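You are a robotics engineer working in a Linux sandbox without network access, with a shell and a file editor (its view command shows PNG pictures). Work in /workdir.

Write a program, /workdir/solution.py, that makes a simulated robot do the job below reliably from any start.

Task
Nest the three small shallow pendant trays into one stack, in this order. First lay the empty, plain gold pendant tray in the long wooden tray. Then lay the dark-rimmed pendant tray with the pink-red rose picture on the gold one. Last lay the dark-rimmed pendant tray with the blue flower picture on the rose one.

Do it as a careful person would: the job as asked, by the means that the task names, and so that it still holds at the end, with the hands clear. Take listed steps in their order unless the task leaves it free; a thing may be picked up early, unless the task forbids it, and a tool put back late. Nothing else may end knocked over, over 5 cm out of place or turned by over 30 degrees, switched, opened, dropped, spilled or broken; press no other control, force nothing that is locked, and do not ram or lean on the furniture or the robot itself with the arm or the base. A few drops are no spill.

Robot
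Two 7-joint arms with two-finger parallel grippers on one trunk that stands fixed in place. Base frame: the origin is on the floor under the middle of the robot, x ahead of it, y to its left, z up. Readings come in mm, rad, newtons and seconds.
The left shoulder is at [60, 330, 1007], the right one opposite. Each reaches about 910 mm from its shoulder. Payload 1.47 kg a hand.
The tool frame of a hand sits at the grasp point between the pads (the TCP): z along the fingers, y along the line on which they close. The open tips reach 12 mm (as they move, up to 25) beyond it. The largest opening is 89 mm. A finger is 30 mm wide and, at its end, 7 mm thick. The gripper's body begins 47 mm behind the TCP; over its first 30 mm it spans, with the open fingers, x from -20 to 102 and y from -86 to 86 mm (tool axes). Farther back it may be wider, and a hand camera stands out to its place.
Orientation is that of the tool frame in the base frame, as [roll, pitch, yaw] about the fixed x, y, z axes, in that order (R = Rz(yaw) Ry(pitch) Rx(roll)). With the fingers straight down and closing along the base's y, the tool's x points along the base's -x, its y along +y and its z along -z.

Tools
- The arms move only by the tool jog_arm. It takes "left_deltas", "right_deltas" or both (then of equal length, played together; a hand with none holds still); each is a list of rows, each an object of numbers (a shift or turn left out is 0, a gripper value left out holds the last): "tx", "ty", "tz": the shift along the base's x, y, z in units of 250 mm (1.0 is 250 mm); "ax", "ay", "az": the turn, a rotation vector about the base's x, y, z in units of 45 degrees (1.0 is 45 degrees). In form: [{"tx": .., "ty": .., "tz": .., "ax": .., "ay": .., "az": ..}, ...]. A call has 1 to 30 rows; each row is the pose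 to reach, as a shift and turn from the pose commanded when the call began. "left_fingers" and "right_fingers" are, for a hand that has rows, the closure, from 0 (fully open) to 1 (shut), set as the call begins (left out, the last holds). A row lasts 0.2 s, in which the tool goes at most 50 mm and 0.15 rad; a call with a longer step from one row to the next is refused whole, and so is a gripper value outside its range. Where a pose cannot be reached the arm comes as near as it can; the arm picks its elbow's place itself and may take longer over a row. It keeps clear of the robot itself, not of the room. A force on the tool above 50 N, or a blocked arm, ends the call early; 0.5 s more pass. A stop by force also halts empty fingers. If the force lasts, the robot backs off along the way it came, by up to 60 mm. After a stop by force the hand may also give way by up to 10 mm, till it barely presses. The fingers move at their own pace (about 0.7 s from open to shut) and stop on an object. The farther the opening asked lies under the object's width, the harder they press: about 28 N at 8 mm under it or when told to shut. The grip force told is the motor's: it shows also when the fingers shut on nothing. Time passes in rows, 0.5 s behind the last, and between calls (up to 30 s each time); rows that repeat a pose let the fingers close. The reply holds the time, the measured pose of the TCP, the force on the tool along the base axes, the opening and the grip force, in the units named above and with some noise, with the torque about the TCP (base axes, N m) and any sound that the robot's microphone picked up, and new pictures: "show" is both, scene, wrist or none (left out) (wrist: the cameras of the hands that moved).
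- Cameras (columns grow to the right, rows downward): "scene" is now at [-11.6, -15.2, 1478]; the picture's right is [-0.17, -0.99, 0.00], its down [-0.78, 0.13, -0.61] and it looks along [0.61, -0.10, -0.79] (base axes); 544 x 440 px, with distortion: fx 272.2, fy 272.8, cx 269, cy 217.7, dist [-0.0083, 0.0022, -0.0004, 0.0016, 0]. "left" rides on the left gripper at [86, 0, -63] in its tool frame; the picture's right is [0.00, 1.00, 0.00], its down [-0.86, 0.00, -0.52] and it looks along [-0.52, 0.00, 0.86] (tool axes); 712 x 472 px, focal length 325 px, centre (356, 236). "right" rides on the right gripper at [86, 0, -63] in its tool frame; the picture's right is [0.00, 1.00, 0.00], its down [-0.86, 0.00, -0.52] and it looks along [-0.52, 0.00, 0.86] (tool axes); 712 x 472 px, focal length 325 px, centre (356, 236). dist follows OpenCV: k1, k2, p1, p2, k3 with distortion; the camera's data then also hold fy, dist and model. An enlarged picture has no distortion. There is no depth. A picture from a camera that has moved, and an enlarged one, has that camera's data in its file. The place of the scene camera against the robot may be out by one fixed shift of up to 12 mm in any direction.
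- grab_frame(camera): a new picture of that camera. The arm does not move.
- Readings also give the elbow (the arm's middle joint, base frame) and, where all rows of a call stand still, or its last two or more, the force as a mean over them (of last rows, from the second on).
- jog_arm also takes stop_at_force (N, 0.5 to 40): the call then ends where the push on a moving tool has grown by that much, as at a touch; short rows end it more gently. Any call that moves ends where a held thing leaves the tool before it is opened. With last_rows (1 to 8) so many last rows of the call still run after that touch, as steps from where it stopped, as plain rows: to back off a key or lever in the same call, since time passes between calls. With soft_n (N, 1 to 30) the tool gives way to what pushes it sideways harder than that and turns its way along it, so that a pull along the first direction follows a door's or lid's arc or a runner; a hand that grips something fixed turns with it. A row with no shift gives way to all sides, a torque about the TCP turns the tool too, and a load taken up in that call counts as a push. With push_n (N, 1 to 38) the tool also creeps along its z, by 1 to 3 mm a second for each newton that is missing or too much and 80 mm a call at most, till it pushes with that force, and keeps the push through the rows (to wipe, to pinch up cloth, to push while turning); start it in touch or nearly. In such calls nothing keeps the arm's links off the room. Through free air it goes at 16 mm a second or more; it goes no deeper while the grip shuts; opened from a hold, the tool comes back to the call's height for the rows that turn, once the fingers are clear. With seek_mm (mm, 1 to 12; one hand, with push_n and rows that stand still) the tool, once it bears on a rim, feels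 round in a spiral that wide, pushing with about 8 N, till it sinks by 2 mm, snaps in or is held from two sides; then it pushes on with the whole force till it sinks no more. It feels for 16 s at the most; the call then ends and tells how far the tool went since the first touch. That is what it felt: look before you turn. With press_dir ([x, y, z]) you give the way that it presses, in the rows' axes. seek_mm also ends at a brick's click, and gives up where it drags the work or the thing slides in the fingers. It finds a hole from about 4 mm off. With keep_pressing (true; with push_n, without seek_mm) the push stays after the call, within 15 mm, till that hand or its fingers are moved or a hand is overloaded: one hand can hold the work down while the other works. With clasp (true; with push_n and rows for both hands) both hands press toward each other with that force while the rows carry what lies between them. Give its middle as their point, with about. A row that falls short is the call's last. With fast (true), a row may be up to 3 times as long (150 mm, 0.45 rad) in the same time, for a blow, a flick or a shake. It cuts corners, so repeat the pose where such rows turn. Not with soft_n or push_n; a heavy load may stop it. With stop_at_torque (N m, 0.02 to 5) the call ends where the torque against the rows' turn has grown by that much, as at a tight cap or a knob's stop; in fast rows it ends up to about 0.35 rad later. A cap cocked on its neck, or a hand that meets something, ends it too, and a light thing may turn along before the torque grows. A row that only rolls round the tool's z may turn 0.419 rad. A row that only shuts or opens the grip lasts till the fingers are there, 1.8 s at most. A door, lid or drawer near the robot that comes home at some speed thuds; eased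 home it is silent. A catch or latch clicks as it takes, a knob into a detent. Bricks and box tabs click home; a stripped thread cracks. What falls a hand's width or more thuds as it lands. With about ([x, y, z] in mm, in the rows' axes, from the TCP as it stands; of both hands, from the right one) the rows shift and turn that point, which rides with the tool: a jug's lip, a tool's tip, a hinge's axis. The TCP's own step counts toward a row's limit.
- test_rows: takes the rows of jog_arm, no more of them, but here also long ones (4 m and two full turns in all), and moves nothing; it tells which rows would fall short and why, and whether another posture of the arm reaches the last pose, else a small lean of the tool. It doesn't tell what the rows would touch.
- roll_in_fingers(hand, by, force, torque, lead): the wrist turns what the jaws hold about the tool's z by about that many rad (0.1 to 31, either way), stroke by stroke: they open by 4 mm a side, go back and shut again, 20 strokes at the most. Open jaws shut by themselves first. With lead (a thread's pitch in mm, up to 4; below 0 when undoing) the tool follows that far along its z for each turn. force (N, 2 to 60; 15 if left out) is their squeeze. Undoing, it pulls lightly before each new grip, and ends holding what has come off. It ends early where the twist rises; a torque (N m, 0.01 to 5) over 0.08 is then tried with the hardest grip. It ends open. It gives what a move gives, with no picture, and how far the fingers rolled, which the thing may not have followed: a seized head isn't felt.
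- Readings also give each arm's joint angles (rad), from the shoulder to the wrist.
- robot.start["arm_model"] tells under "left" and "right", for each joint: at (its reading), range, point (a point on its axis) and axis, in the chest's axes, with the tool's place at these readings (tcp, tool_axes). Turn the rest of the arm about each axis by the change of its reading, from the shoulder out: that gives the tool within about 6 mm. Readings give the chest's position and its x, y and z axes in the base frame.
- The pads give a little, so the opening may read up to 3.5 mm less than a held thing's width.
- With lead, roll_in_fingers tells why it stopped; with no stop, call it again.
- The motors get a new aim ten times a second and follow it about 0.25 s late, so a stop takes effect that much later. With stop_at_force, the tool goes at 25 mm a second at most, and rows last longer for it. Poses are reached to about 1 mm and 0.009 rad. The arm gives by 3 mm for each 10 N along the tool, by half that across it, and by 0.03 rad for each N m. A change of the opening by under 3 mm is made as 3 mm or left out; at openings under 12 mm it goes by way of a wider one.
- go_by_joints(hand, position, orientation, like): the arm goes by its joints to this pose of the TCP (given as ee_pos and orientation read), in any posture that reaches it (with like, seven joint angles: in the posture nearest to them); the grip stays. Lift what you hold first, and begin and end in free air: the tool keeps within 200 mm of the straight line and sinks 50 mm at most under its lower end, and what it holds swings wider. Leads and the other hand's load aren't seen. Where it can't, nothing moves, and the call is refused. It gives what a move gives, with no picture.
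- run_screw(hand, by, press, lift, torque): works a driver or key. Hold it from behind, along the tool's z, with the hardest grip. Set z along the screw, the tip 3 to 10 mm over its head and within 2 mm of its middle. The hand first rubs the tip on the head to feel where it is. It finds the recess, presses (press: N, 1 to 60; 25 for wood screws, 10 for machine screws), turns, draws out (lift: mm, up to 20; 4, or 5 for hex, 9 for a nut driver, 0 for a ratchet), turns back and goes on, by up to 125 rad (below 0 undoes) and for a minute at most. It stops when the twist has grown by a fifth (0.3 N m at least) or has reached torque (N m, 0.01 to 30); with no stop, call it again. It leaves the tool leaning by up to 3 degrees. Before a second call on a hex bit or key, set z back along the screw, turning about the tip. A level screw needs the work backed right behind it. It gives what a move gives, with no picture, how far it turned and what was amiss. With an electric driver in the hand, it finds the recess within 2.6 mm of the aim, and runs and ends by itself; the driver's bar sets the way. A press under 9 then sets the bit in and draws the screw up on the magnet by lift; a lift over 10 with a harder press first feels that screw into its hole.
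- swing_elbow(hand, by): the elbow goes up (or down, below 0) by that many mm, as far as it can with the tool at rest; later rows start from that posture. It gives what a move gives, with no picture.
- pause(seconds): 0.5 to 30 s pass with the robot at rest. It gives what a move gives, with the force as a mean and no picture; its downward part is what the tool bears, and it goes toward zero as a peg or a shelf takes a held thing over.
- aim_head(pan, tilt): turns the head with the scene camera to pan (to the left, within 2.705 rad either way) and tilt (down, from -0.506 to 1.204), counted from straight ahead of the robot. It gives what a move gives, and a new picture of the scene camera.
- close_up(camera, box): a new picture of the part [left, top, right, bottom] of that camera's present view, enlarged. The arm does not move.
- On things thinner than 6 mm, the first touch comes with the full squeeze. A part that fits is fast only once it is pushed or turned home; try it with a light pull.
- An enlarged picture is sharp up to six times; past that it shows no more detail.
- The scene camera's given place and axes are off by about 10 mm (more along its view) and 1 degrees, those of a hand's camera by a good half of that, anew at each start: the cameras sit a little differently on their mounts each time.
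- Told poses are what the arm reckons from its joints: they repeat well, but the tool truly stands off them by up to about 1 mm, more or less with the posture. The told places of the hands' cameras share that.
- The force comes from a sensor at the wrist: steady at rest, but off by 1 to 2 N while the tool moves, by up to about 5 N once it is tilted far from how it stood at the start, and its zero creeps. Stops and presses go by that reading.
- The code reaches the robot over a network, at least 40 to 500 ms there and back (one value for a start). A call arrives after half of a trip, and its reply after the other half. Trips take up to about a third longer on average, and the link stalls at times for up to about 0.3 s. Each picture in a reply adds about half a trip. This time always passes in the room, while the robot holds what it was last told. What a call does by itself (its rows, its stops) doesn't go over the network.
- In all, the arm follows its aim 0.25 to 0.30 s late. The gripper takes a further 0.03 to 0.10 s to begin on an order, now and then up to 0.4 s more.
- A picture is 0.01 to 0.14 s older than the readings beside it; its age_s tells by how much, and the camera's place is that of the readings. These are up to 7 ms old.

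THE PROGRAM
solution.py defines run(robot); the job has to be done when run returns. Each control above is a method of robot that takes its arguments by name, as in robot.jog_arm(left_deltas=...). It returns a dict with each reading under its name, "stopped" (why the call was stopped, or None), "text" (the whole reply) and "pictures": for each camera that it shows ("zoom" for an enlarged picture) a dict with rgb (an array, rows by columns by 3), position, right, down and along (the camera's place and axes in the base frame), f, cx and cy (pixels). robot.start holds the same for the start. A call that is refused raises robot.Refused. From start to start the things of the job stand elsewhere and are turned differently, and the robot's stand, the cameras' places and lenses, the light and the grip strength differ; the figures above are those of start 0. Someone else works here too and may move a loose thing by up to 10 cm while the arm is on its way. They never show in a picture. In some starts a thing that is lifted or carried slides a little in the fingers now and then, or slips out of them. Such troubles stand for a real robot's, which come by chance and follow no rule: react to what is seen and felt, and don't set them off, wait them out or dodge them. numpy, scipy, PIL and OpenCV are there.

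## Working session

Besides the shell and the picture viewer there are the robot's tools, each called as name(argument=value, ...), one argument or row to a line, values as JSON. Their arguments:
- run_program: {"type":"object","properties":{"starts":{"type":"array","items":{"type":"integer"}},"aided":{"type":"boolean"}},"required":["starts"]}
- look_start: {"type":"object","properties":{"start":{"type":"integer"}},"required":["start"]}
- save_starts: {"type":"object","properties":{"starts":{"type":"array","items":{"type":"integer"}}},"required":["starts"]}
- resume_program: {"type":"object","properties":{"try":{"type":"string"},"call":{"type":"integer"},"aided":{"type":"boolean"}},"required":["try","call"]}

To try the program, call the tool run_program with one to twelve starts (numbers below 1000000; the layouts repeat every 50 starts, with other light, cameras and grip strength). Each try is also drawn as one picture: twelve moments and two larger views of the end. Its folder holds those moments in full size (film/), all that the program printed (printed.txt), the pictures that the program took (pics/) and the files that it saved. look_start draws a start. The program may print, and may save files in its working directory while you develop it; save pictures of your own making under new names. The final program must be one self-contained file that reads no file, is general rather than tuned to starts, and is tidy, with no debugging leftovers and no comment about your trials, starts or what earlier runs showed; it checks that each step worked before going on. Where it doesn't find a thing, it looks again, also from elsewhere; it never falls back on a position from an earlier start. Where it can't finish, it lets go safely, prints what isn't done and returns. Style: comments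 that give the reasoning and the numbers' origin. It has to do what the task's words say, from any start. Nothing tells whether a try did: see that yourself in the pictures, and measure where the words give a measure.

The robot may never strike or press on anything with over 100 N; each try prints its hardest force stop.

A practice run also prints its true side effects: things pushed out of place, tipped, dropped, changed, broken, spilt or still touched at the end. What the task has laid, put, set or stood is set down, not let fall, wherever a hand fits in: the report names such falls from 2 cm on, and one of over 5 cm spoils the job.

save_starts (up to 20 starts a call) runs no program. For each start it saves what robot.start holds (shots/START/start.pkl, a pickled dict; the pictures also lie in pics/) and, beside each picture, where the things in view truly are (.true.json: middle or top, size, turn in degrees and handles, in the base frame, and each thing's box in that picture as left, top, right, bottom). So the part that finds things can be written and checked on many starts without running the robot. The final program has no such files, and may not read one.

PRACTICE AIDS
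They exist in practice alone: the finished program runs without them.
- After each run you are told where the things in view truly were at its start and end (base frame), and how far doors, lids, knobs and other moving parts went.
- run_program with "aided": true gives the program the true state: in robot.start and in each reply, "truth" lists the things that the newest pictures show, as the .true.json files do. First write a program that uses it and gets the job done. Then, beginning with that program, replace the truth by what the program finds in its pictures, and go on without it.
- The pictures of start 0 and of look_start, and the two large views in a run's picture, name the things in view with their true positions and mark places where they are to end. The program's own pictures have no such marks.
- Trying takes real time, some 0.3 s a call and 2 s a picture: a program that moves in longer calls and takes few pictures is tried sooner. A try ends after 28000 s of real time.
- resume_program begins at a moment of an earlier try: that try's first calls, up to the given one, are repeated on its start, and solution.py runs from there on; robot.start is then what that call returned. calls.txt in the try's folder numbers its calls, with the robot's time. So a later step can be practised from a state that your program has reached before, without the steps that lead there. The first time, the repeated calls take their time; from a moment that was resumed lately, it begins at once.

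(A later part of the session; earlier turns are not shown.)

View /workdir/v/a.png

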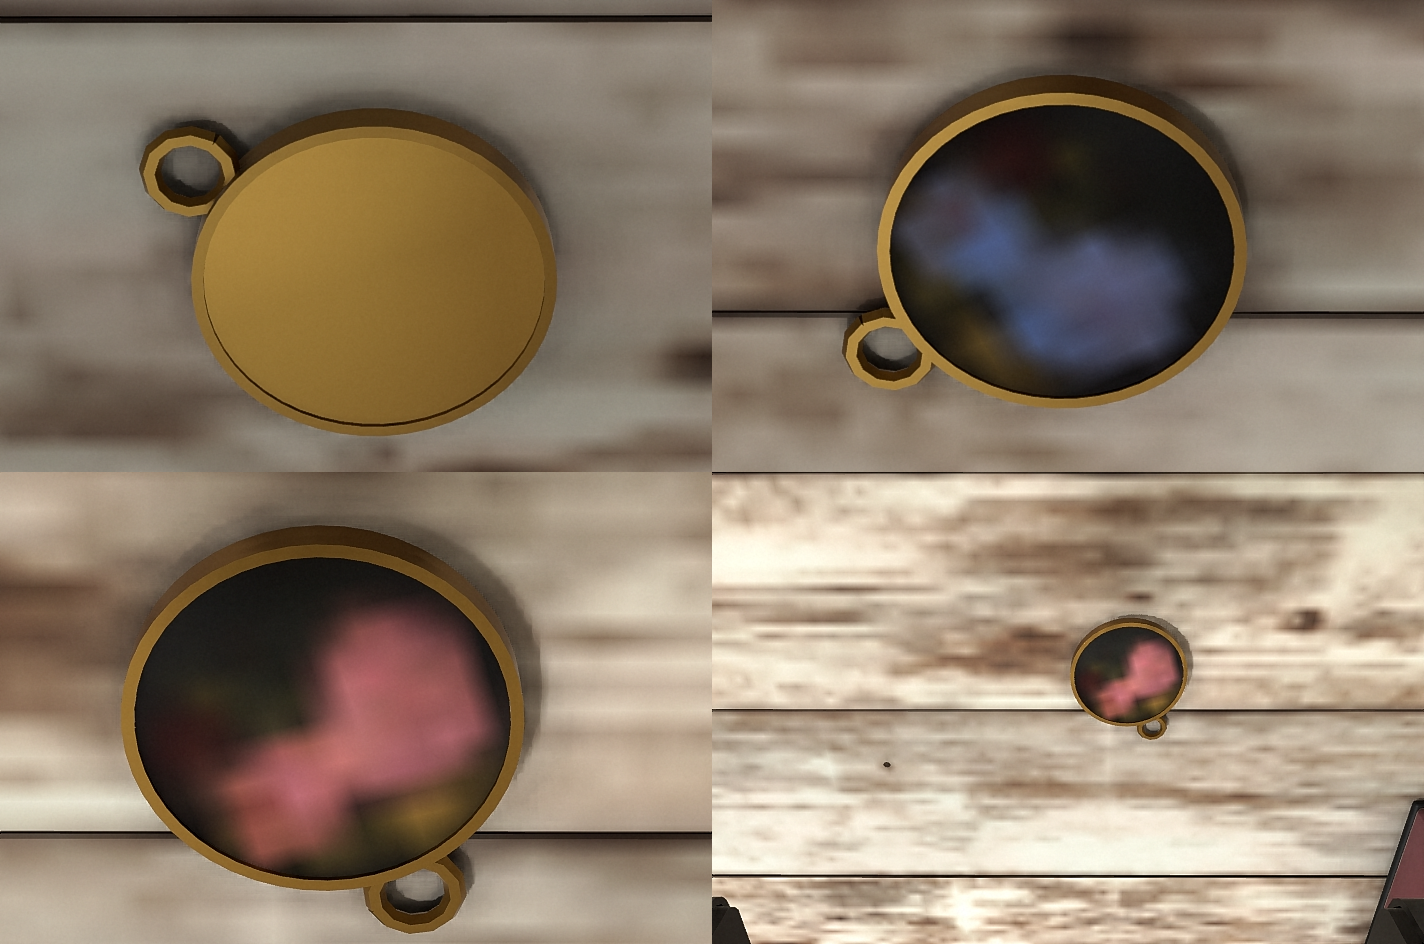

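View /workdir/runs/002_start0/film.png

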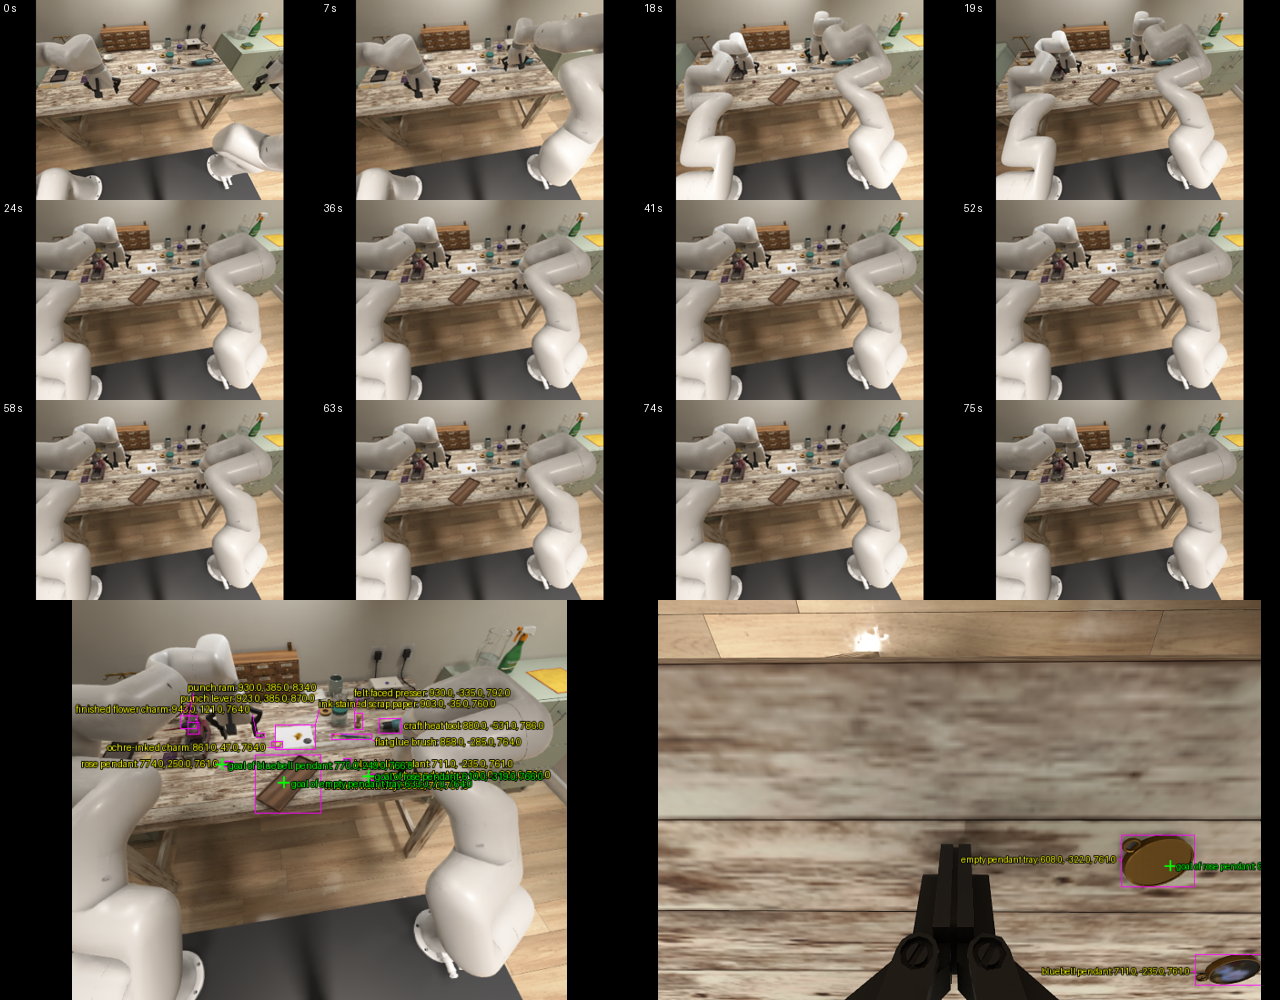

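```bash
cd /workdir; python3 -c "
import pickle,numpy as np
from PIL import Image
L=pickle.load(open('runs/002_start0/log.pkl','rb'))
a=[L[0][1]['pictures']['right']['rgb'],L[6][1]['pictures']['left']['rgb'],L[10][1]['pictures']['right']['rgb'],L[12][1]['pictures']['right']['rgb']]
Image.fromarray(np.vstack([np.hstack(a[:2]),np.hstack(a[2:])])).save('v/a.png')
print(L[6][1]['left_ee_pos'],L[6][1]['stopped'],L[6][1]['text'])
"; cat runs/002_start0/calls.txt | cut -c1-200 | head -20
```

```text
[769.5, 231.1, 869.8] None time_s: 19.0
left_ee_pos: [769.5, 231.1, 869.8]
left_orientation: [-3.142, 0.004, 3.141]
left_force: [-0.5, 0.4, 0.8]
left_moment: [-0.04, -0.06, 0.0]
left_finger_gap: 88.9
left_grip_force: 0.0
left_joint angles: [0.143, 1.255, -0.028, 0.346, 0.024, 1.539, -3.007]
left_elbow: [352.0, 289.1, 1048.0]
left hand out of reach, approached as far as the arm can: row 1 (row 1: the arm is stretched; short by 21.0 mm and 0.0 rad)
right_ee_pos: [711.0, -235.6, 959.2]
right_orientation: [3.14, 0.0, -3.14]
right_force: [-0.2, -0.2, 0.1]
right_moment: [0.02, -0.03, 0.0]
right_finger_gap: 88.9
right_grip_force: 0.1
right_joint angles: [0.517, 0.81, -0.698, 1.033, 0.489, 1.447, 3.067]
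right_elbow: [284.9, -240.9, 1179.9]
left joints allow a turn about the tool's z of: [0.0, -6.109]
chest position: [-0.0, -0.0, 1007.0]
chest axes: [[1.0, 0.0, 0.0], [0.0, 1.0, 0.0001], [0.0, -0.0001, 1.0]]
head pan, tilt: [-0.168, 0.909]
1 3.3 s jog_arm
2 4.6 s jog_arm
3 4.7 s close_up
4 6.8 s jog_arm
5 8.8 s jog_arm
6 10.8 s jog_arm
7 11.0 s close_up
8 12.3 s jog_arm
9 14.8 s jog_arm
10 16.8 s jog_arm
11 17.0 s close_up
12 17.9 s jog_arm
13 19.0 s jog_arm
14 19.2 s close_up
15 20.9 s jog_arm
16 23.0 s jog_arm
17 24.1 s jog_arm
18 25.8 s pause
19 28.2 s jog_arm
20 29.9 s pause
```

View /workdir/v/a.png

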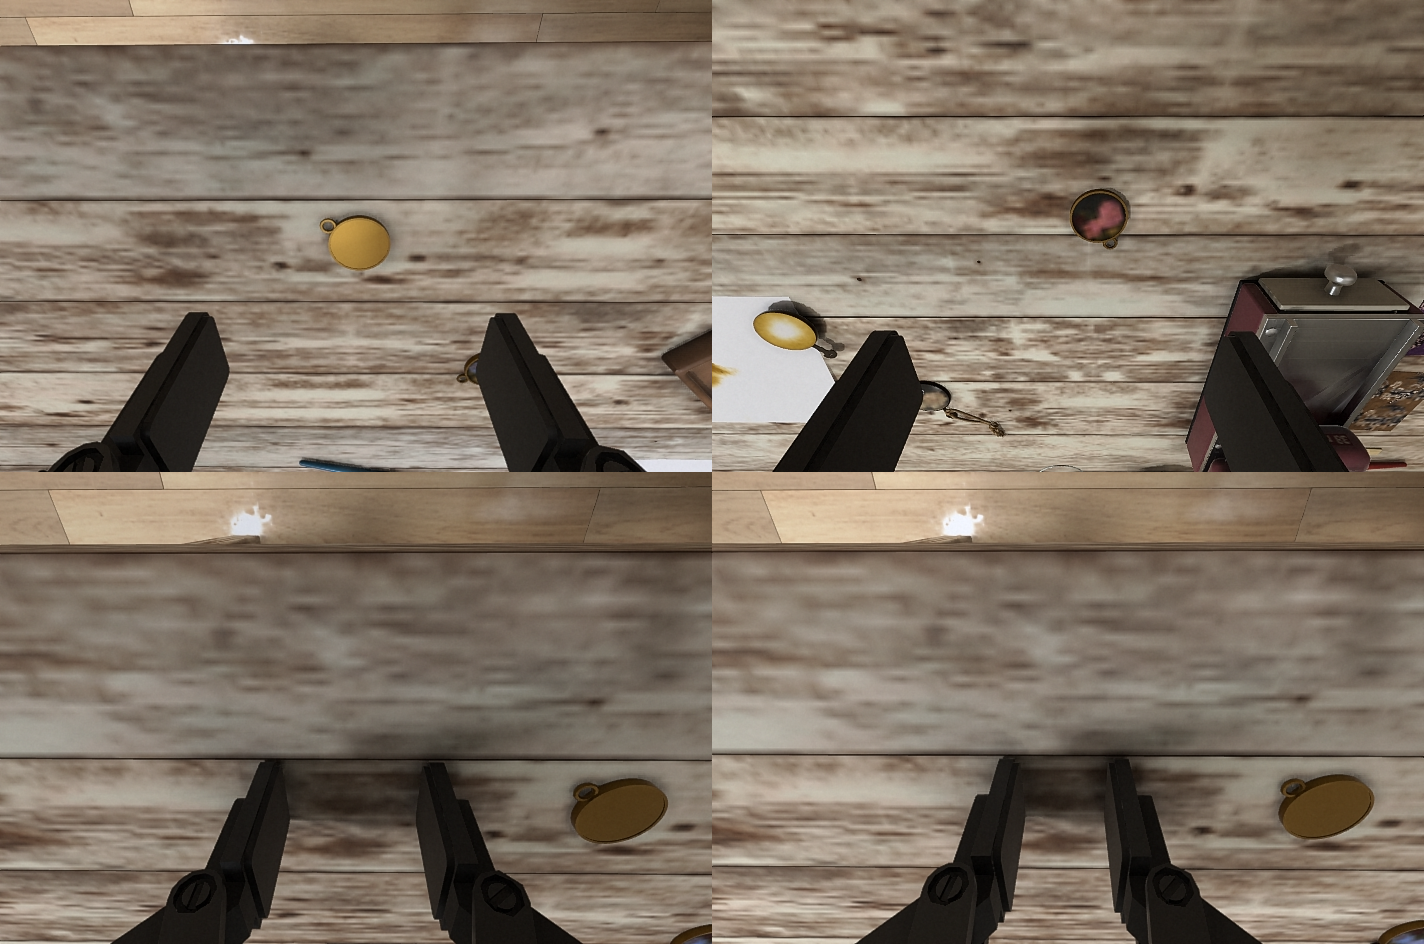

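```bash
cd /workdir; cat > lib0.py <<'E'
import numpy as np, pickle, cv2
from scipy.spatial.transform import Rotation as Rot
SH={'left':np.array([60,330.]),'right':np.array([60,-330.])}
def rot_of(r,h): return Rot.from_euler('xyz', r[h+'_orientation'])
def down(yaw,lean=0): return Rot.from_euler('z',yaw,degrees=True)*Rot.from_euler('y',-lean,degrees=True)*Rot.from_matrix(np.diag([-1.,1,-1]))
def radial(h,p): d=np.array(p[:2])-SH[h]; return np.degrees(np.arctan2(d[1],d[0]))
class B:
    def __init__(s,robot): s.robot=robot; s.r=robot.start; s.log=[]
    def pos(s,h): return np.array(s.r[h+'_ee_pos'])
    def move(s,h,p,R=None,fingers=None,step=45,**kw):
        p0=s.pos(h); R0=rot_of(s.r,h)
        d=np.array(p)-p0; w=np.zeros(3) if R is None else (R*R0.inv()).as_rotvec()
        n=int(max(1,np.ceil(np.linalg.norm(d)/step),np.ceil(np.linalg.norm(w)/0.14)))
        rows=[dict(zip(['tx','ty','tz','ax','ay','az'],map(float,list(d*k/n/250)+list(w*k/n/(np.pi/4))))) for k in range(1,n+1)]
        a={h+'_deltas':rows}
        if fingers is not None: a[h+'_fingers']=fingers
        s.r=s.robot.jog_arm(**a,**kw); s.say(h,p); return s.r
    def say(s,h,p=None):
        r=s.r
        print(h,None if p is None else np.round(p,1),'->',r[h+'_ee_pos'],r[h+'_orientation'],'F',r[h+'_force'],'gap',r[h+'_finger_gap'],r[h+'_grip_force'],'q',r[h+'_joint angles'],r['stopped'],[l for l in r['text'].split('\n') if 'reach' in l or 'allow' in l])
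    def pause(s,h,t=1): s.r=s.robot.pause(seconds=t); s.say(h)
    def keep(s,tag,r):
        s.log.append((tag,r)); pickle.dump(s.log,open('log.pkl','wb'))
def dish(t):
    a=np.radians(t['yaw']); return np.array(t['centre'][:2])-4*np.array([-np.sin(a),np.cos(a)]), t['yaw']+90
E
cat lib0.py > solution.py; cat >> solution.py <<'E'
def run(robot):
    b=B(robot)
    T={t['name']:t for t in robot.start['truth']}
    b.move('left',[300,560,1000],down(70))
    b.move('right',[300,-560,1000],down(0))
    r=robot.aim_head(pan=0,tilt=0.75); b.keep('head',r); print(r['text'])
    for x in (60,200,340):
        b.keep('sz',robot.close_up(camera='scene',box=[x,150,x+150,271]))
    h='right'
    c,e=dish(T['empty pendant tray']); print(c,e)
    yaw=(e-radial(h,c)-10)%180+10+radial(h,c)
    b.move(h,[*c,900],down(yaw),fingers=0.45)
    b.move(h,[*c,795],down(yaw))
    r=b.move(h,[*c,775],down(yaw),step=3,stop_at_force=2,show='wrist'); b.keep('touch',r)
    b.keep('z',robot.close_up(camera=h,box=[236,240,476,400]))
    z=b.pos(h)[2]
    b.move(h,[*c,z+2.4],down(yaw))
    b.move(h,b.pos(h),fingers=0.72); b.pause(h)
    b.keep('z',robot.close_up(camera=h,box=[236,240,476,400]))
    b.move(h,[*c,z+30],down(yaw),step=10)
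    b.keep('z',robot.close_up(camera=h,box=[236,240,476,400]))
    w=T['wooden work tray']['centre']
    b.move(h,[w[0],w[1],z+30],down(yaw+20),step=25,show='wrist'); b.keep('over',b.r); print(b.r['truth'])
    b.move(h,[w[0],w[1],z],step=3,stop_at_force=1.5)
    b.keep('z',robot.close_up(camera=h,box=[236,240,476,400]))
    b.move(h,b.pos(h),fingers=0.5); b.pause(h)
    b.keep('z',robot.close_up(camera=h,box=[236,240,476,400]))
    b.move(h,b.pos(h)+[0,0,60],show='wrist'); b.keep('after',b.r); print(b.r['truth'])
    b.move(h,[500,-400,950],down(30))
    h='left'
    c,e=dish(T['rose pendant']); print(c,e)
    yaw=radial(h,c)+25
    b.move(h,[600,200,900],down(yaw),fingers=0.4)
    t=robot.test_rows(left_deltas=[dict(tx=(c[0]-600)/250,ty=(c[1]-200)/250,tz=-100/250)]); print(t)
    R=down(yaw,20)
    def tcp(dz): return np.array([*c,760+dz])-R.apply([11,0,23])
    b.move(h,tcp(40),R,show='wrist'); b.keep('lean',b.r)
    b.move(h,tcp(12),R)
    b.move(h,tcp(-8),R,step=3,stop_at_force=2,show='wrist'); b.keep('lean touch',b.r)
    print('tip',b.pos(h)+R.apply([0,0,22]))
    b.keep('z',robot.close_up(camera=h,box=[236,240,476,400]))
    b.move(h,b.pos(h)+[0,0,2.6])
    b.move(h,b.pos(h),fingers=0.72); b.pause(h)
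    b.keep('z',robot.close_up(camera=h,box=[236,240,476,400]))
    b.move(h,b.pos(h)+[0,0,25],step=10)
    b.keep('z',robot.close_up(camera=h,box=[236,240,476,400]))
    b.move(h,b.pos(h)+[-120,50,0],step=25,show='wrist'); print(b.r['truth'])
    b.move(h,b.pos(h)+[0,0,-30],step=3,stop_at_force=1.5)
    b.keep('z',robot.close_up(camera=h,box=[236,240,476,400]))
    b.move(h,b.pos(h),fingers=0.5); b.pause(h)
    b.move(h,b.pos(h)+[0,0,60],show='wrist'); b.keep('after',b.r); print(b.r['truth'])
E
```

```text
(no output)
```

run_program(
  starts=[13],
  aided=true,
)

```text
start 13: the program crashed; ended at 13 s after 9 calls; force stops 0; side effects: none; picture: runs/003_start13/film.png
truly, at the start (base frame, mm): empty pendant tray middle [624.0, -234.0, 761.0], turned 9.0 degrees; work tray top [671.0, -98.0, 764.0], turned -12.0 degrees; rose pendant middle [820.0, 143.0, 761.0], turned -129.0 degrees; bluebell pendant middle [643.0, -458.0, 761.0], turned 164.0 degrees; wooden work tray middle [671.0, -98.0, 767.0], turned -12.0 degrees
truly, at the end (base frame, mm): empty pendant tray middle [624.0, -234.0, 761.0], turned 9.0 degrees; work tray top [671.0, -98.0, 764.0], turned -12.0 degrees; rose pendant middle [820.0, 143.0, 761.0], turned -129.0 degrees; bluebell pendant middle [643.0, -458.0, 761.0], turned 164.0 degrees; wooden work tray middle [671.0, -98.0, 767.0], turned -12.0 degrees
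3, 1000.6] [-3.139, 0.002, -3.142] F [0.0, -0.3, 0.4] gap 88.7 0.0 q [0.792, -1.286, -0.925, 2.309, -0.911, 1.81, -3.004] None ["right joints allow a turn about the tool's z of: [6.283, -0.524]"]
time_s: 7.5
left_ee_pos: [299.7, 560.2, 999.9]
left_orientation: [3.138, -0.002, -1.922]
left_force: [-0.1, 0.5, -0.1]
left_moment: [-0.07, 0.0, 0.01]
left_finger_gap: 88.7
left_grip_force: 0.1
left_joint angles: [-0.197, -0.559, -0.469, 2.398, -0.255, 1.264, -2.447]
left_elbow: [-58.0, 331.0, 1280.1]
right_ee_pos: [301.0, -559.2, 1000.5]
right_orientation: [-3.139, 0.002, -3.142]
right_force: [0.2, -0.6, 0.0]
right_moment: [0.09, 0.02, 0.0]
right_finger_gap: 88.7
right_grip_force: 0.1
right_joint angles: [0.792, -1.286, -0.925, 2.309, -0.911, 1.81, -3.004]
right_elbow: [-102.2, -553.2, 1120.2]
chest position: [-0.0, -0.2, 1006.9]
chest axes: [[1.0, 0.0, 0.0], [0.0, 1.0, 0.0], [0.0, 0.0, 1.0]]
head pan, tilt: [0.0, 0.752]
[ 624.62573786 -237.95075336] 99.0
right [ 624.6 -238.   900. ] -> [448.4, -411.4, 954.3] [3.14, -0.005, -2.347] F [0.1, -0.3, 0.2] gap 48.7 0.0 q [2.047, -2.018, -0.679, 2.155, -1.518, 2.543, -3.061] None ['right hand out of reach, approached as far as the arm can: row 7 (row 7: joint 2, 7 at its end (1 is at the shoulder); short by 36.0 mm and 0.14 rad)', "right joints allow a turn about the tool's z of: [6.109, 0.0]"]
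right [ 624.6 -238.   795. ] -> [448.5, -408.7, 953.1] [3.14, -0.005, -2.347] F [0.0, -0.4, 0.1] gap 48.7 0.0 q [2.049, -2.019, -0.684, 2.159, -1.517, 2.539, -3.056] None ['right hand out of reach, approached as far as the arm can: row 1 (row 1: joint 2, 7 at its end (1 is at the shoulder); short by 40.0 mm and 0.122 rad)', "right joints allow a turn about the tool's z of: [6.109, 0.0]"]
Traceback (most recent call last):
  File "solution.py", line 39, in run
    r=b.move(h,[*c,775],down(yaw),step=3,stop_at_force=2,show='wrist'); b.keep('touch',r)
  File "solution.py", line 17, in move
    s.r=s.robot.jog_arm(**a,**kw); s.say(h,p); return s.r
        ~~~~~~~~~~~~~~~^^^^^^^^^^
Refused: the rows must be a list of 1 to 30 entries
```

```bash
cd /workdir; cat > lib0.py <<'E'
import numpy as np, pickle, cv2
from scipy.spatial.transform import Rotation as Rot
SH={'left':np.array([60,330.]),'right':np.array([60,-330.])}
SG={'left':1,'right':-1}
def rot_of(r,h): return Rot.from_euler('xyz', r[h+'_orientation'])
def down(yaw,lean=0): return Rot.from_euler('z',yaw,degrees=True)*Rot.from_euler('y',-lean,degrees=True)*Rot.from_matrix(np.diag([-1.,1,-1]))
def radial(h,p): d=np.array(p[:2])-SH[h]; return np.degrees(np.arctan2(d[1],d[0]))
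class B:
    def __init__(s,robot): s.robot=robot; s.r=robot.start; s.log=[]
    def pos(s,h): return np.array(s.r[h+'_ee_pos'])
    def yl(s,h):
        M=rot_of(s.r,h).as_matrix(); y=np.degrees(np.arctan2(-M[0,1],M[1,1]))
        ref=radial(h,s.pos(h))+180+SG[h]*np.degrees(s.r[h+'_joint angles'][6])
        return ref+(y-ref+180)%360-180, np.degrees(np.arcsin(-M[2,0]))
    def home(s,h,p,psi):
        rad=radial(h,p)
        like=[-SG[h]*np.radians(rad),-0.3,0,2.1,0,1.3,SG[h]*np.radians(psi-180)]
        s.r=s.robot.go_by_joints(hand=h,position=list(map(float,p)),orientation=list(map(float,down(rad+psi).as_euler('xyz'))),like=list(map(float,like))); s.say(h,p)
    def move(s,h,p,yaw=None,lean=None,fingers=None,step=45,**kw):
        p0=s.pos(h); R0=rot_of(s.r,h); y0,l0=s.yl(h)
        keep=yaw is None and lean is None
        yaw=y0 if yaw is None else yaw; lean=l0 if lean is None else lean
        d=np.array(p)-p0
        n=int(max(1,np.ceil(np.linalg.norm(d)/step),np.ceil(np.hypot(yaw-y0,lean-l0)/8)))
        if n>30 or abs(yaw-y0)>170:
            s.move(h,p0+d/2,(y0+yaw)/2,(l0+lean)/2,fingers,step,**{k:v for k,v in kw.items() if k!='show'})
            if s.r['stopped']: return s.r
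            return s.move(h,p,yaw,lean,fingers,step,**kw)
        rows=[]
        for k in range(1,n+1):
            w=np.zeros(3) if keep else (down(y0+(yaw-y0)*k/n,l0+(lean-l0)*k/n)*R0.inv()).as_rotvec()
            rows.append(dict(zip(['tx','ty','tz','ax','ay','az'],map(float,list(d*k/n/250)+list(w/(np.pi/4))))))
        a={h+'_deltas':rows}
        if fingers is not None: a[h+'_fingers']=fingers
        s.r=s.robot.jog_arm(**a,**kw); s.say(h,p); return s.r
    def say(s,h,p=None):
        r=s.r
        print(h[0],None if p is None else np.round(p,1),'->',r[h+'_ee_pos'],np.round(s.yl(h),1),'F',r[h+'_force'],'gap',r[h+'_finger_gap'],r[h+'_grip_force'],'q',np.round(r[h+'_joint angles'],2),(r['stopped'] or '')[:60],[l for l in r['text'].split('\n') if 'reach' in l or 'sound' in l])
    def pause(s,h,t=1): s.r=s.robot.pause(seconds=t); s.say(h)
    def keep(s,tag,r):
        s.log.append((tag,r)); pickle.dump(s.log,open('log.pkl','wb'))
def dish(t):
    a=np.radians(t['yaw']); return np.array(t['centre'][:2])-4*np.array([-np.sin(a),np.cos(a)]), t['yaw']+90
def tr(r): print([ (t['name'][:5],t['centre'],t.get('yaw'),t.get('tilt')) for t in r['truth'] if 'pendant' in t['name']])
E
cat lib0.py > solution.py; cat >> solution.py <<'E'
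def run(robot):
    b=B(robot)
    T={t['name']:t for t in robot.start['truth']}
    b.home('left',[330,620,1020],30)
    b.home('right',[330,-620,1020],30)
    r=robot.aim_head(pan=0,tilt=0.75); b.keep('head',r)
    for x in (60,200,340):
        b.keep('sz',robot.close_up(camera='scene',box=[x,150,x+150,271]))
    h='right'
    c,e=dish(T['empty pendant tray']); print(c,e)
    yaw=(e-radial(h,c)-10)%180+10+radial(h,c)
    b.move(h,[*c,900],yaw,0,fingers=0.5)
    b.move(h,[*c,795],yaw,0)
    r=b.move(h,[*c,775],yaw,0,step=2,stop_at_force=2,show='wrist'); b.keep('touch',r)
    b.keep('z',robot.close_up(camera=h,box=[236,240,476,400]))
    z=b.pos(h)[2]
    b.move(h,[*c,z+1.8],yaw,0)
    b.move(h,b.pos(h),fingers=0.72); b.pause(h)
    b.keep('z',robot.close_up(camera=h,box=[236,240,476,400]))
    b.move(h,[*c,z+30],yaw,0,step=10)
    b.keep('z',robot.close_up(camera=h,box=[236,240,476,400]))
    w=T['wooden work tray']['centre']
    b.move(h,[w[0],w[1],z+30],yaw+20,0,step=25,show='wrist'); b.keep('over',b.r); tr(b.r)
    b.move(h,[w[0],w[1],z],step=2,stop_at_force=1.5)
    b.keep('z',robot.close_up(camera=h,box=[236,240,476,400]))
    b.move(h,b.pos(h),fingers=0.5); b.pause(h)
    b.keep('z',robot.close_up(camera=h,box=[236,240,476,400]))
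    b.move(h,b.pos(h)+[0,0,60],show='wrist'); b.keep('after',b.r); tr(b.r)
    b.keep('z',robot.close_up(camera=h,box=[296,196,416,276]))
    b.move(h,[500,-400,950],30,0)
    h='left'
    c,e=dish(T['rose pendant']); print(c,e)
    yaw=radial(h,c)+25
    b.move(h,[600,200,900],yaw,0,fingers=0.4)
    t=robot.test_rows(left_deltas=[dict(tx=float(c[0]-600)/250,ty=float(c[1]-200)/250,tz=-100/250)]); print(t)
    R=down(yaw,20)
    def tcp(dz): return np.array([*c,760+dz])-R.apply([11,0,23])
    b.move(h,tcp(40),yaw,20,show='wrist'); b.keep('lean',b.r)
    b.move(h,tcp(12),yaw,20)
    b.move(h,tcp(-8),step=2,stop_at_force=2,show='wrist'); b.keep('lean touch',b.r)
    print('tip',b.pos(h)+R.apply([0,0,22]))
    b.keep('z',robot.close_up(camera=h,box=[236,240,476,400]))
    b.move(h,b.pos(h)+[0,0,2.9])
    b.move(h,b.pos(h),fingers=0.72); b.pause(h)
    b.keep('z',robot.close_up(camera=h,box=[236,240,476,400]))
    b.move(h,b.pos(h)+[0,0,25],step=10)
    b.keep('z',robot.close_up(camera=h,box=[236,240,476,400]))
    b.move(h,b.pos(h)+[-120,50,0],step=25,show='wrist'); tr(b.r)
    b.move(h,b.pos(h)+[0,0,-30],step=2,stop_at_force=1.5)
    b.keep('z',robot.close_up(camera=h,box=[236,240,476,400]))
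    b.move(h,b.pos(h),fingers=0.5); b.pause(h)
    b.move(h,b.pos(h)+[0,0,60],show='wrist'); b.keep('after',b.r); tr(b.r)
E
```

```text
(no output)
```

run_program(
  starts=[13],
  aided=true,
)

```text
start 13: the program ran to its end; ended at 68 s after 43 calls; force stops 0; side effects: none; picture: runs/004_start13/film.png
truly, at the start (base frame, mm): empty pendant tray middle [624.0, -234.0, 761.0], turned 9.0 degrees; work tray top [671.0, -98.0, 764.0], turned -12.0 degrees; rose pendant middle [820.0, 143.0, 761.0], turned -129.0 degrees; bluebell pendant middle [643.0, -458.0, 761.0], turned 164.0 degrees; wooden work tray middle [671.0, -98.0, 767.0], turned -12.0 degrees
truly, at the end (base frame, mm): empty pendant tray middle [624.0, -234.0, 761.0], turned 9.0 degrees; work tray top [671.0, -98.0, 764.0], turned -12.0 degrees; rose pendant middle [771.0, 182.0, 761.0], turned -127.0 degrees; bluebell pendant middle [643.0, -458.0, 761.0], turned 164.0 degrees; punch drawer middle [932.0, 335.0, 770.0], slid to 0.0 (shut 0.0, open 135.0); ochre-inked charm middle [911.0, -4.0, 764.0], turned -52.0 degrees; wooden work tray middle [671.0, -98.0, 767.0], turned -12.0 degrees; punch lever middle [973.0, 335.0, 870.0], turned to -18.0 degrees (shut -18.0, open 8.0); punch ram middle [980.0, 335.0, 834.0], slid to -17.6 (shut -18.0, open 8.0); finished flower charm middle [993.0, 71.0, 764.0], turned -62.0 degrees; purple patterned card middle [895.0, 445.0, 760.0], turned -87.0 degrees; circle punch middle [960.0, 335.0, 810.0], turned -90.0 degrees; ink-stained scrap paper middle [953.0, -85.0, 760.0], its own corners [[880.0, -2.0, 760.0], [879.0, -168.0, 763.0], [1025.0, -169.0, 760.0], [1026.0, -3.0, 763.0]], 100% lying open; brown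 patterned card middle [995.0, 445.0, 760.0], turned -94.0 degrees; navy backing disc middle [912.0, -141.0, 761.0], turned -90.0 degrees; plywood round middle [910.0, 540.0, 761.0], turned -50.0 degrees
truly, parts that move: punch drawer slides from 0 (shut) to 135 (open) mm: 0 at the start, 0 to 0 on the way, 0 at the end; punch lever turns from -18 (shut) to 8 (open) degrees: -18 at the start, -18 to -18 on the way, -18 at the end; punch ram slides from -18 (shut) to 8 (open) mm: -17.6 at the start, -17.6 to -17.6 on the way, -17.6 at the end
, 834.0], 'moves': 'slides', 'axis': [0.0, 0.0, -1.0], 'now': -17.6, 'shut_open': [-18.0, 8.0]}, {'name': 'finished flower charm', 'centre': [993.0, 71.0, 764.0], 'size': [38.0, 55.0, 8.0], 'yaw': -62.0, 'tilt': 0, 'foot_top_z': [760.0, 768.0]}, {'name': 'circle punch', 'centre': [960.0, 335.0, 810.0], 'size': [90.0, 190.0, 101.0], 'yaw': -90.0, 'tilt': 0, 'foot_top_z': [760.0, 861.0]}], 'pictures': {}}
l [819.3 146.  825.4] -> [819.3, 147.6, 827.0] [11.4 20.1] F [0.0, -0.1, -0.2] gap 52.8 0.0 q [ 0.15  1.13  0.29  0.82 -0.51  0.93 -2.46]  []
l [819.3 146.  797.4] -> [818.1, 146.3, 796.0] [11.4 20. ] F [-0.4, 0.5, -0.7] gap 52.8 0.1 q [ 0.15  1.17  0.28  0.83 -0.52  0.88 -2.44]  []
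l [819.3 146.  777.4] -> [819.3, 146.1, 785.6] [11.4 20.1] F [0.4, 0.3, 0.3] gap 52.8 0.0 q [ 0.15  1.19  0.27  0.82 -0.52  0.87 -2.44] stopped in row 8 (left hand): the force on the tool changed  []
tip [826.67852865 147.57463886 764.92676234]
l [819.3 146.1 788.5] -> [819.2, 144.8, 787.5] [11.3 20. ] F [0.2, 0.0, 0.1] gap 52.8 0.1 q [ 0.16  1.19  0.28  0.82 -0.52  0.88 -2.44]  []
l [819.2 144.8 787.5] -> [819.6, 145.0, 788.6] [11.4 20.1] F [0.2, -0.1, 1.7] gap 24.9 0.1 q [ 0.16  1.19  0.28  0.82 -0.52  0.88 -2.44]  []
l None -> [819.6, 145.1, 788.6] [11.4 20.1] F [0.7, -0.1, 2.2] gap 24.9 0.1 q [ 0.16  1.19  0.27  0.82 -0.52  0.88 -2.44]  []
l [819.6 145.1 813.6] -> [818.5, 145.5, 812.8] [11.3 20. ] F [0.3, 0.4, -0.3] gap 24.9 0.1 q [ 0.15  1.15  0.28  0.83 -0.52  0.91 -2.45]  []
l [698.5 195.5 812.8] -> [699.0, 195.1, 812.7] [11.4 20.1] F [0.4, 0.3, -0.2] gap 24.9 0.0 q [-0.01  0.64  0.28  1.74 -0.6   0.53 -2.27]  []
[('empty', [624.0, -234.0, 761.0], 9.0, 0), ('rose ', [771.0, 182.0, 761.0], -127.0, 0), ('blueb', [643.0, -458.0, 761.0], 164.0, 0)]
l [699.  195.1 782.7] -> [698.9, 194.3, 788.4] [11.4 20. ] F [0.2, 0.5, 0.2] gap 24.9 0.1 q [ 0.    0.68  0.25  1.73 -0.63  0.49 -2.24] stopped in row 14 (left hand): the force on the tool changed []
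l [698.9 194.3 788.4] -> [698.8, 195.5, 788.4] [11.4 20. ] F [0.3, 0.6, -0.3] gap 44.7 0.1 q [ 0.    0.68  0.25  1.73 -0.63  0.49 -2.24]  []
l None -> [698.8, 195.4, 788.4] [11.4 20. ] F [0.1, 0.6, -0.3] gap 44.7 0.1 q [ 0.    0.68  0.25  1.73 -0.63  0.49 -2.24]  []
l [698.8 195.4 848.4] -> [698.4, 195.5, 848.6] [11.4 20.1] F [0.0, 0.3, 0.1] gap 44.7 0.1 q [-0.04  0.58  0.32  1.73 -0.56  0.6  -2.31]  []
[('empty', [624.0, -234.0, 761.0], 9.0, 0), ('rose ', [771.0, 182.0, 761.0], -127.0, 0), ('blueb', [643.0, -458.0, 761.0], 164.0, 0)]
```

```bash
cd /workdir; cut -c1-420 runs/004_start13/printed.txt | head -30; python3 -c "
import pickle,numpy as np
from PIL import Image
L=pickle.load(open('runs/004_start13/log.pkl','rb'))
print([(i,t) for i,(t,r) in enumerate(L)])
P=lambda i:list(L[i][1]['pictures'].values())[0]['rgb']
Image.fromarray(np.vstack([np.hstack([P(0),P(1)]),np.hstack([P(2),P(3)])])).save('v/a.png')
"
```

```text
l [ 330  620 1020] -> [331.2, 619.7, 1019.9] [77.1 -0.1] F [0.4, 0.5, 0.1] gap 88.7 0.1 q [-0.78 -0.27 -0.04  2.17 -0.01  1.25 -2.61]  []
r [ 330 -620 1020] -> [329.6, -620.2, 1020.2] [-17.1  -0.2] F [0.2, -0.4, 0.1] gap 88.7 0.0 q [-0.83 -0.27  0.01  2.17  0.    1.25  2.62]  []
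[ 624.62573786 -237.95075336] 99.0
r [ 624.6 -238.   900. ] -> [625.3, -237.1, 899.4] [99.   0.1] F [0.0, 0.4, -0.1] gap 44.7 0.0 q [-0.24  0.44  0.48  1.7  -0.23  1.05  1.73]  []
r [ 624.6 -238.   795. ] -> [623.7, -238.4, 795.2] [98.9  0.4] F [0.4, -0.6, 0.0] gap 44.7 0.0 q [-0.2   0.59  0.4   1.8  -0.3   0.81  1.77]  []
r [ 624.6 -238.   775. ] -> [625.2, -238.8, 783.7] [98.9 -0.1] F [0.4, -0.2, 0.1] gap 44.7 0.2 q [-0.18  0.62  0.39  1.79 -0.31  0.8   1.78] stopped in row 9 (right hand): the force on the tool changed []
r [ 624.6 -238.   785.5] -> [624.1, -237.8, 786.1] [99.4 -0.2] F [0.0, -0.3, 0.2] gap 44.7 0.0 q [-0.18  0.61  0.39  1.8  -0.31  0.8   1.77]  []
r [ 624.1 -237.8  786.1] -> [624.9, -237.7, 788.0] [99.4 -0.2] F [-0.6, -0.4, 4.0] gap 24.9 0.0 q [-0.18  0.61  0.39  1.79 -0.31  0.8   1.77]  []
r None -> [624.9, -237.6, 788.0] [99.4 -0.2] F [-0.5, -0.6, 4.3] gap 24.9 0.1 q [-0.18  0.61  0.39  1.79 -0.31  0.8   1.77]  []
r [ 624.6 -238.   813.7] -> [623.6, -237.8, 811.4] [98.9 -0.1] F [0.3, -0.3, 0.0] gap 24.9 0.0 q [-0.19  0.56  0.4   1.79 -0.28  0.85  1.76]  []
r [671.  -98.  813.7] -> [671.8, -98.8, 813.3] [119.    0.2] F [0.7, -0.7, 0.1] gap 24.9 0.0 q [ 0.08  0.85  0.42  1.31 -0.36  1.07  1.61]  []
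[('empty', [624.0, -234.0, 761.0], 9.0, 0), ('rose ', [820.0, 143.0, 761.0], -129.0, 0), ('blueb', [643.0, -458.0, 761.0], 164.0, 0)]
r [671.  -98.  783.7] -> [671.2, -98.0, 789.4] [119.    0.2] F [0.6, -0.7, 0.2] gap 24.9 0.0 q [ 0.06  0.89  0.44  1.32 -0.4   1.02  1.63] stopped in row 14 (right hand): the force on the tool change []
r [671.2 -98.  789.4] -> [670.1, -98.1, 789.6] [119.    0.2] F [0.5, -0.3, 0.2] gap 44.7 0.1 q [ 0.06  0.88  0.44  1.33 -0.4   1.02  1.64]  []
r None -> [670.1, -98.1, 789.6] [119.    0.2] F [0.5, -0.2, 0.2] gap 44.7 0.0 q [ 0.06  0.88  0.44  1.33 -0.4   1.02  1.64]  []
r [670.1 -98.1 849.6] -> [669.9, -97.9, 849.2] [119.    0.2] F [0.1, -0.7, -0.7] gap 44.7 0.1 q [ 0.06  0.8   0.46  1.29 -0.35  1.14  1.61]  []
[('empty', [624.0, -234.0, 761.0], 9.0, 0), ('rose ', [820.0, 143.0, 761.0], -129.0, 0), ('blueb', [643.0, -458.0, 761.0], 164.0, 0)]
r [ 500 -400  950] -> [500.0, -399.7, 950.1] [30. -0.] F [0.1, -0.6, -0.4] gap 44.7 0.2 q [-0.32 -0.06  0.16  2.16  0.01  1.04  2.45]  []
[816.89141615 145.51728156] -39.0
l [600 200 900] -> [599.9, 199.5, 900.0] [11.4  0.1] F [0.1, -0.1, 0.5] gap 52.8 0.1 q [-0.19  0.38  0.48  1.79 -0.2   1.02 -2.57]  []
{'stopped': None, 'text': 'left hand would fall short: row 1 (row 1: the arm is stretched; short by 62.0 mm and 0.0 rad; no clear posture reaches the last pose from here; it does with the tool turned by [0.105, -0.506, 0.0] rad about the base axes)', 'left hand would fall short': 'row 1 (row 1: the arm is stretched; short by 62.0 mm and 0.0 rad; no clear posture reaches the last pose from here; it does with the tool 
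l [819.3 146.  825.4] -> [819.3, 147.6, 827.0] [11.4 20.1] F [0.0, -0.1, -0.2] gap 52.8 0.0 q [ 0.15  1.13  0.29  0.82 -0.51  0.93 -2.46]  []
l [819.3 146.  797.4] -> [818.1, 146.3, 796.0] [11.4 20. ] F [-0.4, 0.5, -0.7] gap 52.8 0.1 q [ 0.15  1.17  0.28  0.83 -0.52  0.88 -2.44]  []
l [819.3 146.  777.4] -> [819.3, 146.1, 785.6] [11.4 20.1] F [0.4, 0.3, 0.3] gap 52.8 0.0 q [ 0.15  1.19  0.27  0.82 -0.52  0.87 -2.44] stopped in row 8 (left hand): the force on the tool changed  []
tip [826.67852865 147.57463886 764.92676234]
l [819.3 146.1 788.5] -> [819.2, 144.8, 787.5] [11.3 20. ] F [0.2, 0.0, 0.1] gap 52.8 0.1 q [ 0.16  1.19  0.28  0.82 -0.52  0.88 -2.44]  []
l [819.2 144.8 787.5] -> [819.6, 145.0, 788.6] [11.4 20.1] F [0.2, -0.1, 1.7] gap 24.9 0.1 q [ 0.16  1.19  0.28  0.82 -0.52  0.88 -2.44]  []
l None -> [819.6, 145.1, 788.6] [11.4 20.1] F [0.7, -0.1, 2.2] gap 24.9 0.1 q [ 0.16  1.19  0.27  0.82 -0.52  0.88 -2.44]  []
l [819.6 145.1 813.6] -> [818.5, 145.5, 812.8] [11.3 20. ] F [0.3, 0.4, -0.3] gap 24.9 0.1 q [ 0.15  1.15  0.28  0.83 -0.52  0.91 -2.45]  []
l [698.5 195.5 812.8] -> [699.0, 195.1, 812.7] [11.4 20.1] F [0.4, 0.3, -0.2] gap 24.9 0.0 q [-0.01  0.64  0.28  1.74 -0.6   0.53 -2.27]  []
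[(0, 'head'), (1, 'sz'), (2, 'sz'), (3, 'sz'), (4, 'touch'), (5, 'z'), (6, 'z'), (7, 'z'), (8, 'over'), (9, 'z'), (10, 'z'), (11, 'after'), (12, 'z'), (13, 'lean'), (14, 'lean touch'), (15, 'z'), (16, 'z'), (17, 'z'), (18, 'z'), (19, 'after')]Traceback (most recent call last):
  File "<string>", line 7, in <module>
    Image.fromarray(np.vstack([np.hstack([P(0),P(1)]),np.hstack([P(2),P(3)])])).save('v/a.png')
                               ~~~~~~~~~^^^^^^^^^^^^^
    return _nx.concatenate(arrs, 1, dtype=dtype, casting=casting)
           ~~~~~~~~~~~~~~~^^^^^^^^^^^^^^^^^^^^^^^^^^^^^^^^^^^^^^^
ValueError: all the input array dimensions except for the concatenation axis must match exactly, but along dimension 0, the array at index 0 has size 440 and the array at index 1 has size 442
```

View /workdir/v/a.png

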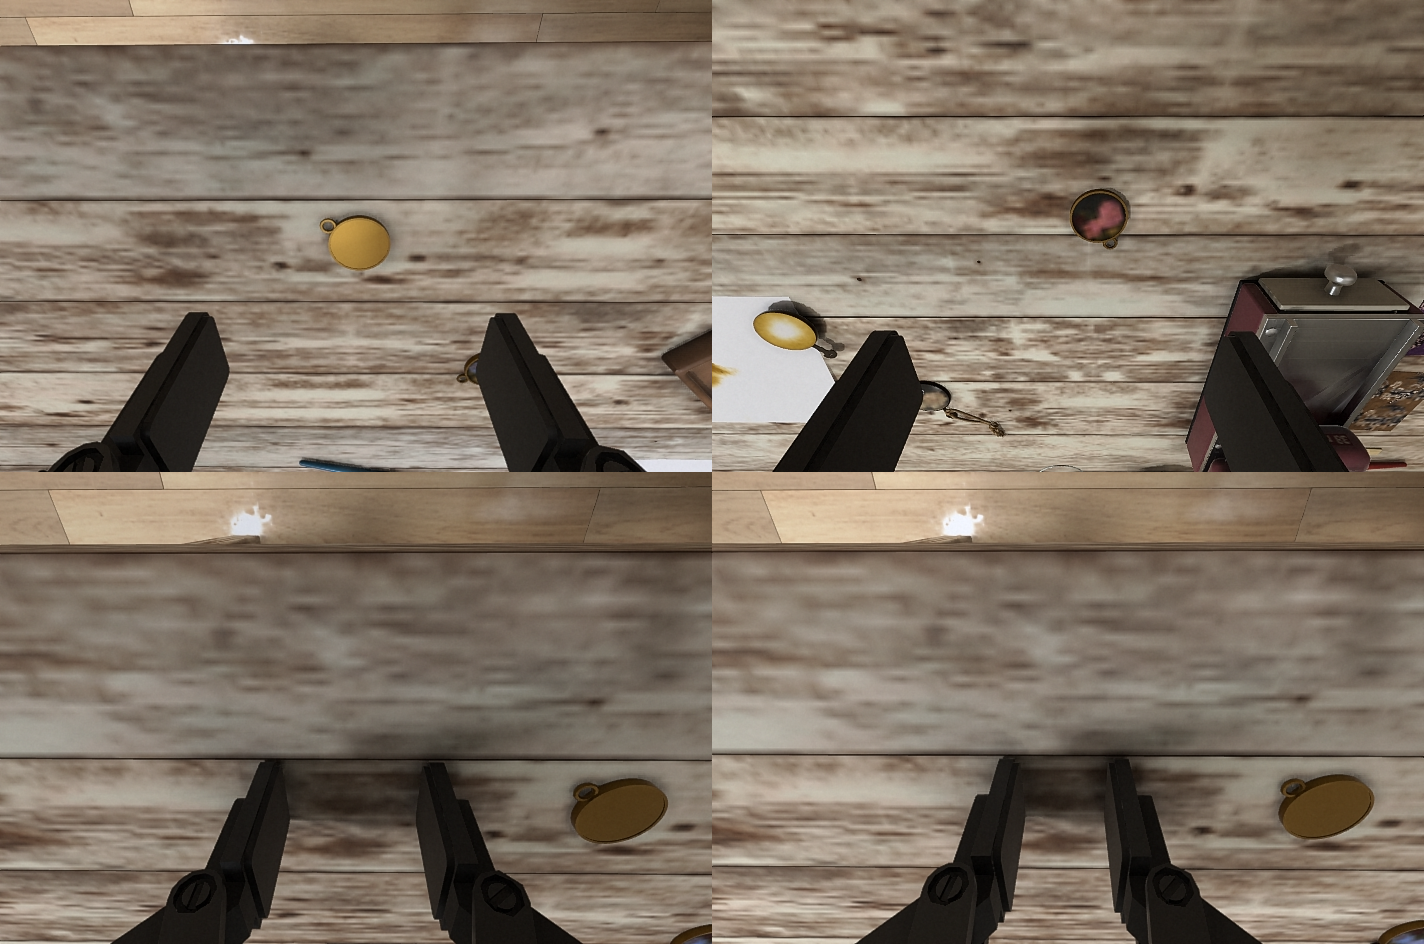

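```bash
cd /workdir; cat > mont.py <<'E'
import pickle,numpy as np,sys,cv2
from PIL import Image
def mont(ims,cols,out,scale=1.0):
    if scale!=1: ims=[cv2.resize(i,None,fx=scale,fy=scale,interpolation=cv2.INTER_AREA if scale<1 else cv2.INTER_CUBIC) for i in ims]
    H=max(i.shape[0] for i in ims); W=max(i.shape[1] for i in ims)
    rows=-(-len(ims)//cols); M=np.zeros((rows*H,cols*W,3),np.uint8)
    for k,i in enumerate(ims): M[k//cols*H:k//cols*H+i.shape[0],k%cols*W:k%cols*W+i.shape[1]]=i
    Image.fromarray(M).save(out)
if __name__=='__main__':
    L=pickle.load(open(sys.argv[1]+'/log.pkl','rb'))
    P=lambda i:list(L[i][1]['pictures'].values())[0]['rgb']
    g=float(sys.argv[5]) if len(sys.argv)>5 else 1
    mont([(255*(P(int(i))/255.)**g).astype(np.uint8) for i in sys.argv[2].split(',')],int(sys.argv[3]),'v/a.png',float(sys.argv[4]) if len(sys.argv)>4 else 1)
E
python3 mont.py runs/004_start13 0,1,2,3 2; cp v/a.png v/b.png; python3 mont.py runs/004_start13 5,6,15,16 2 1 0.6
```

```text
(no output)
```

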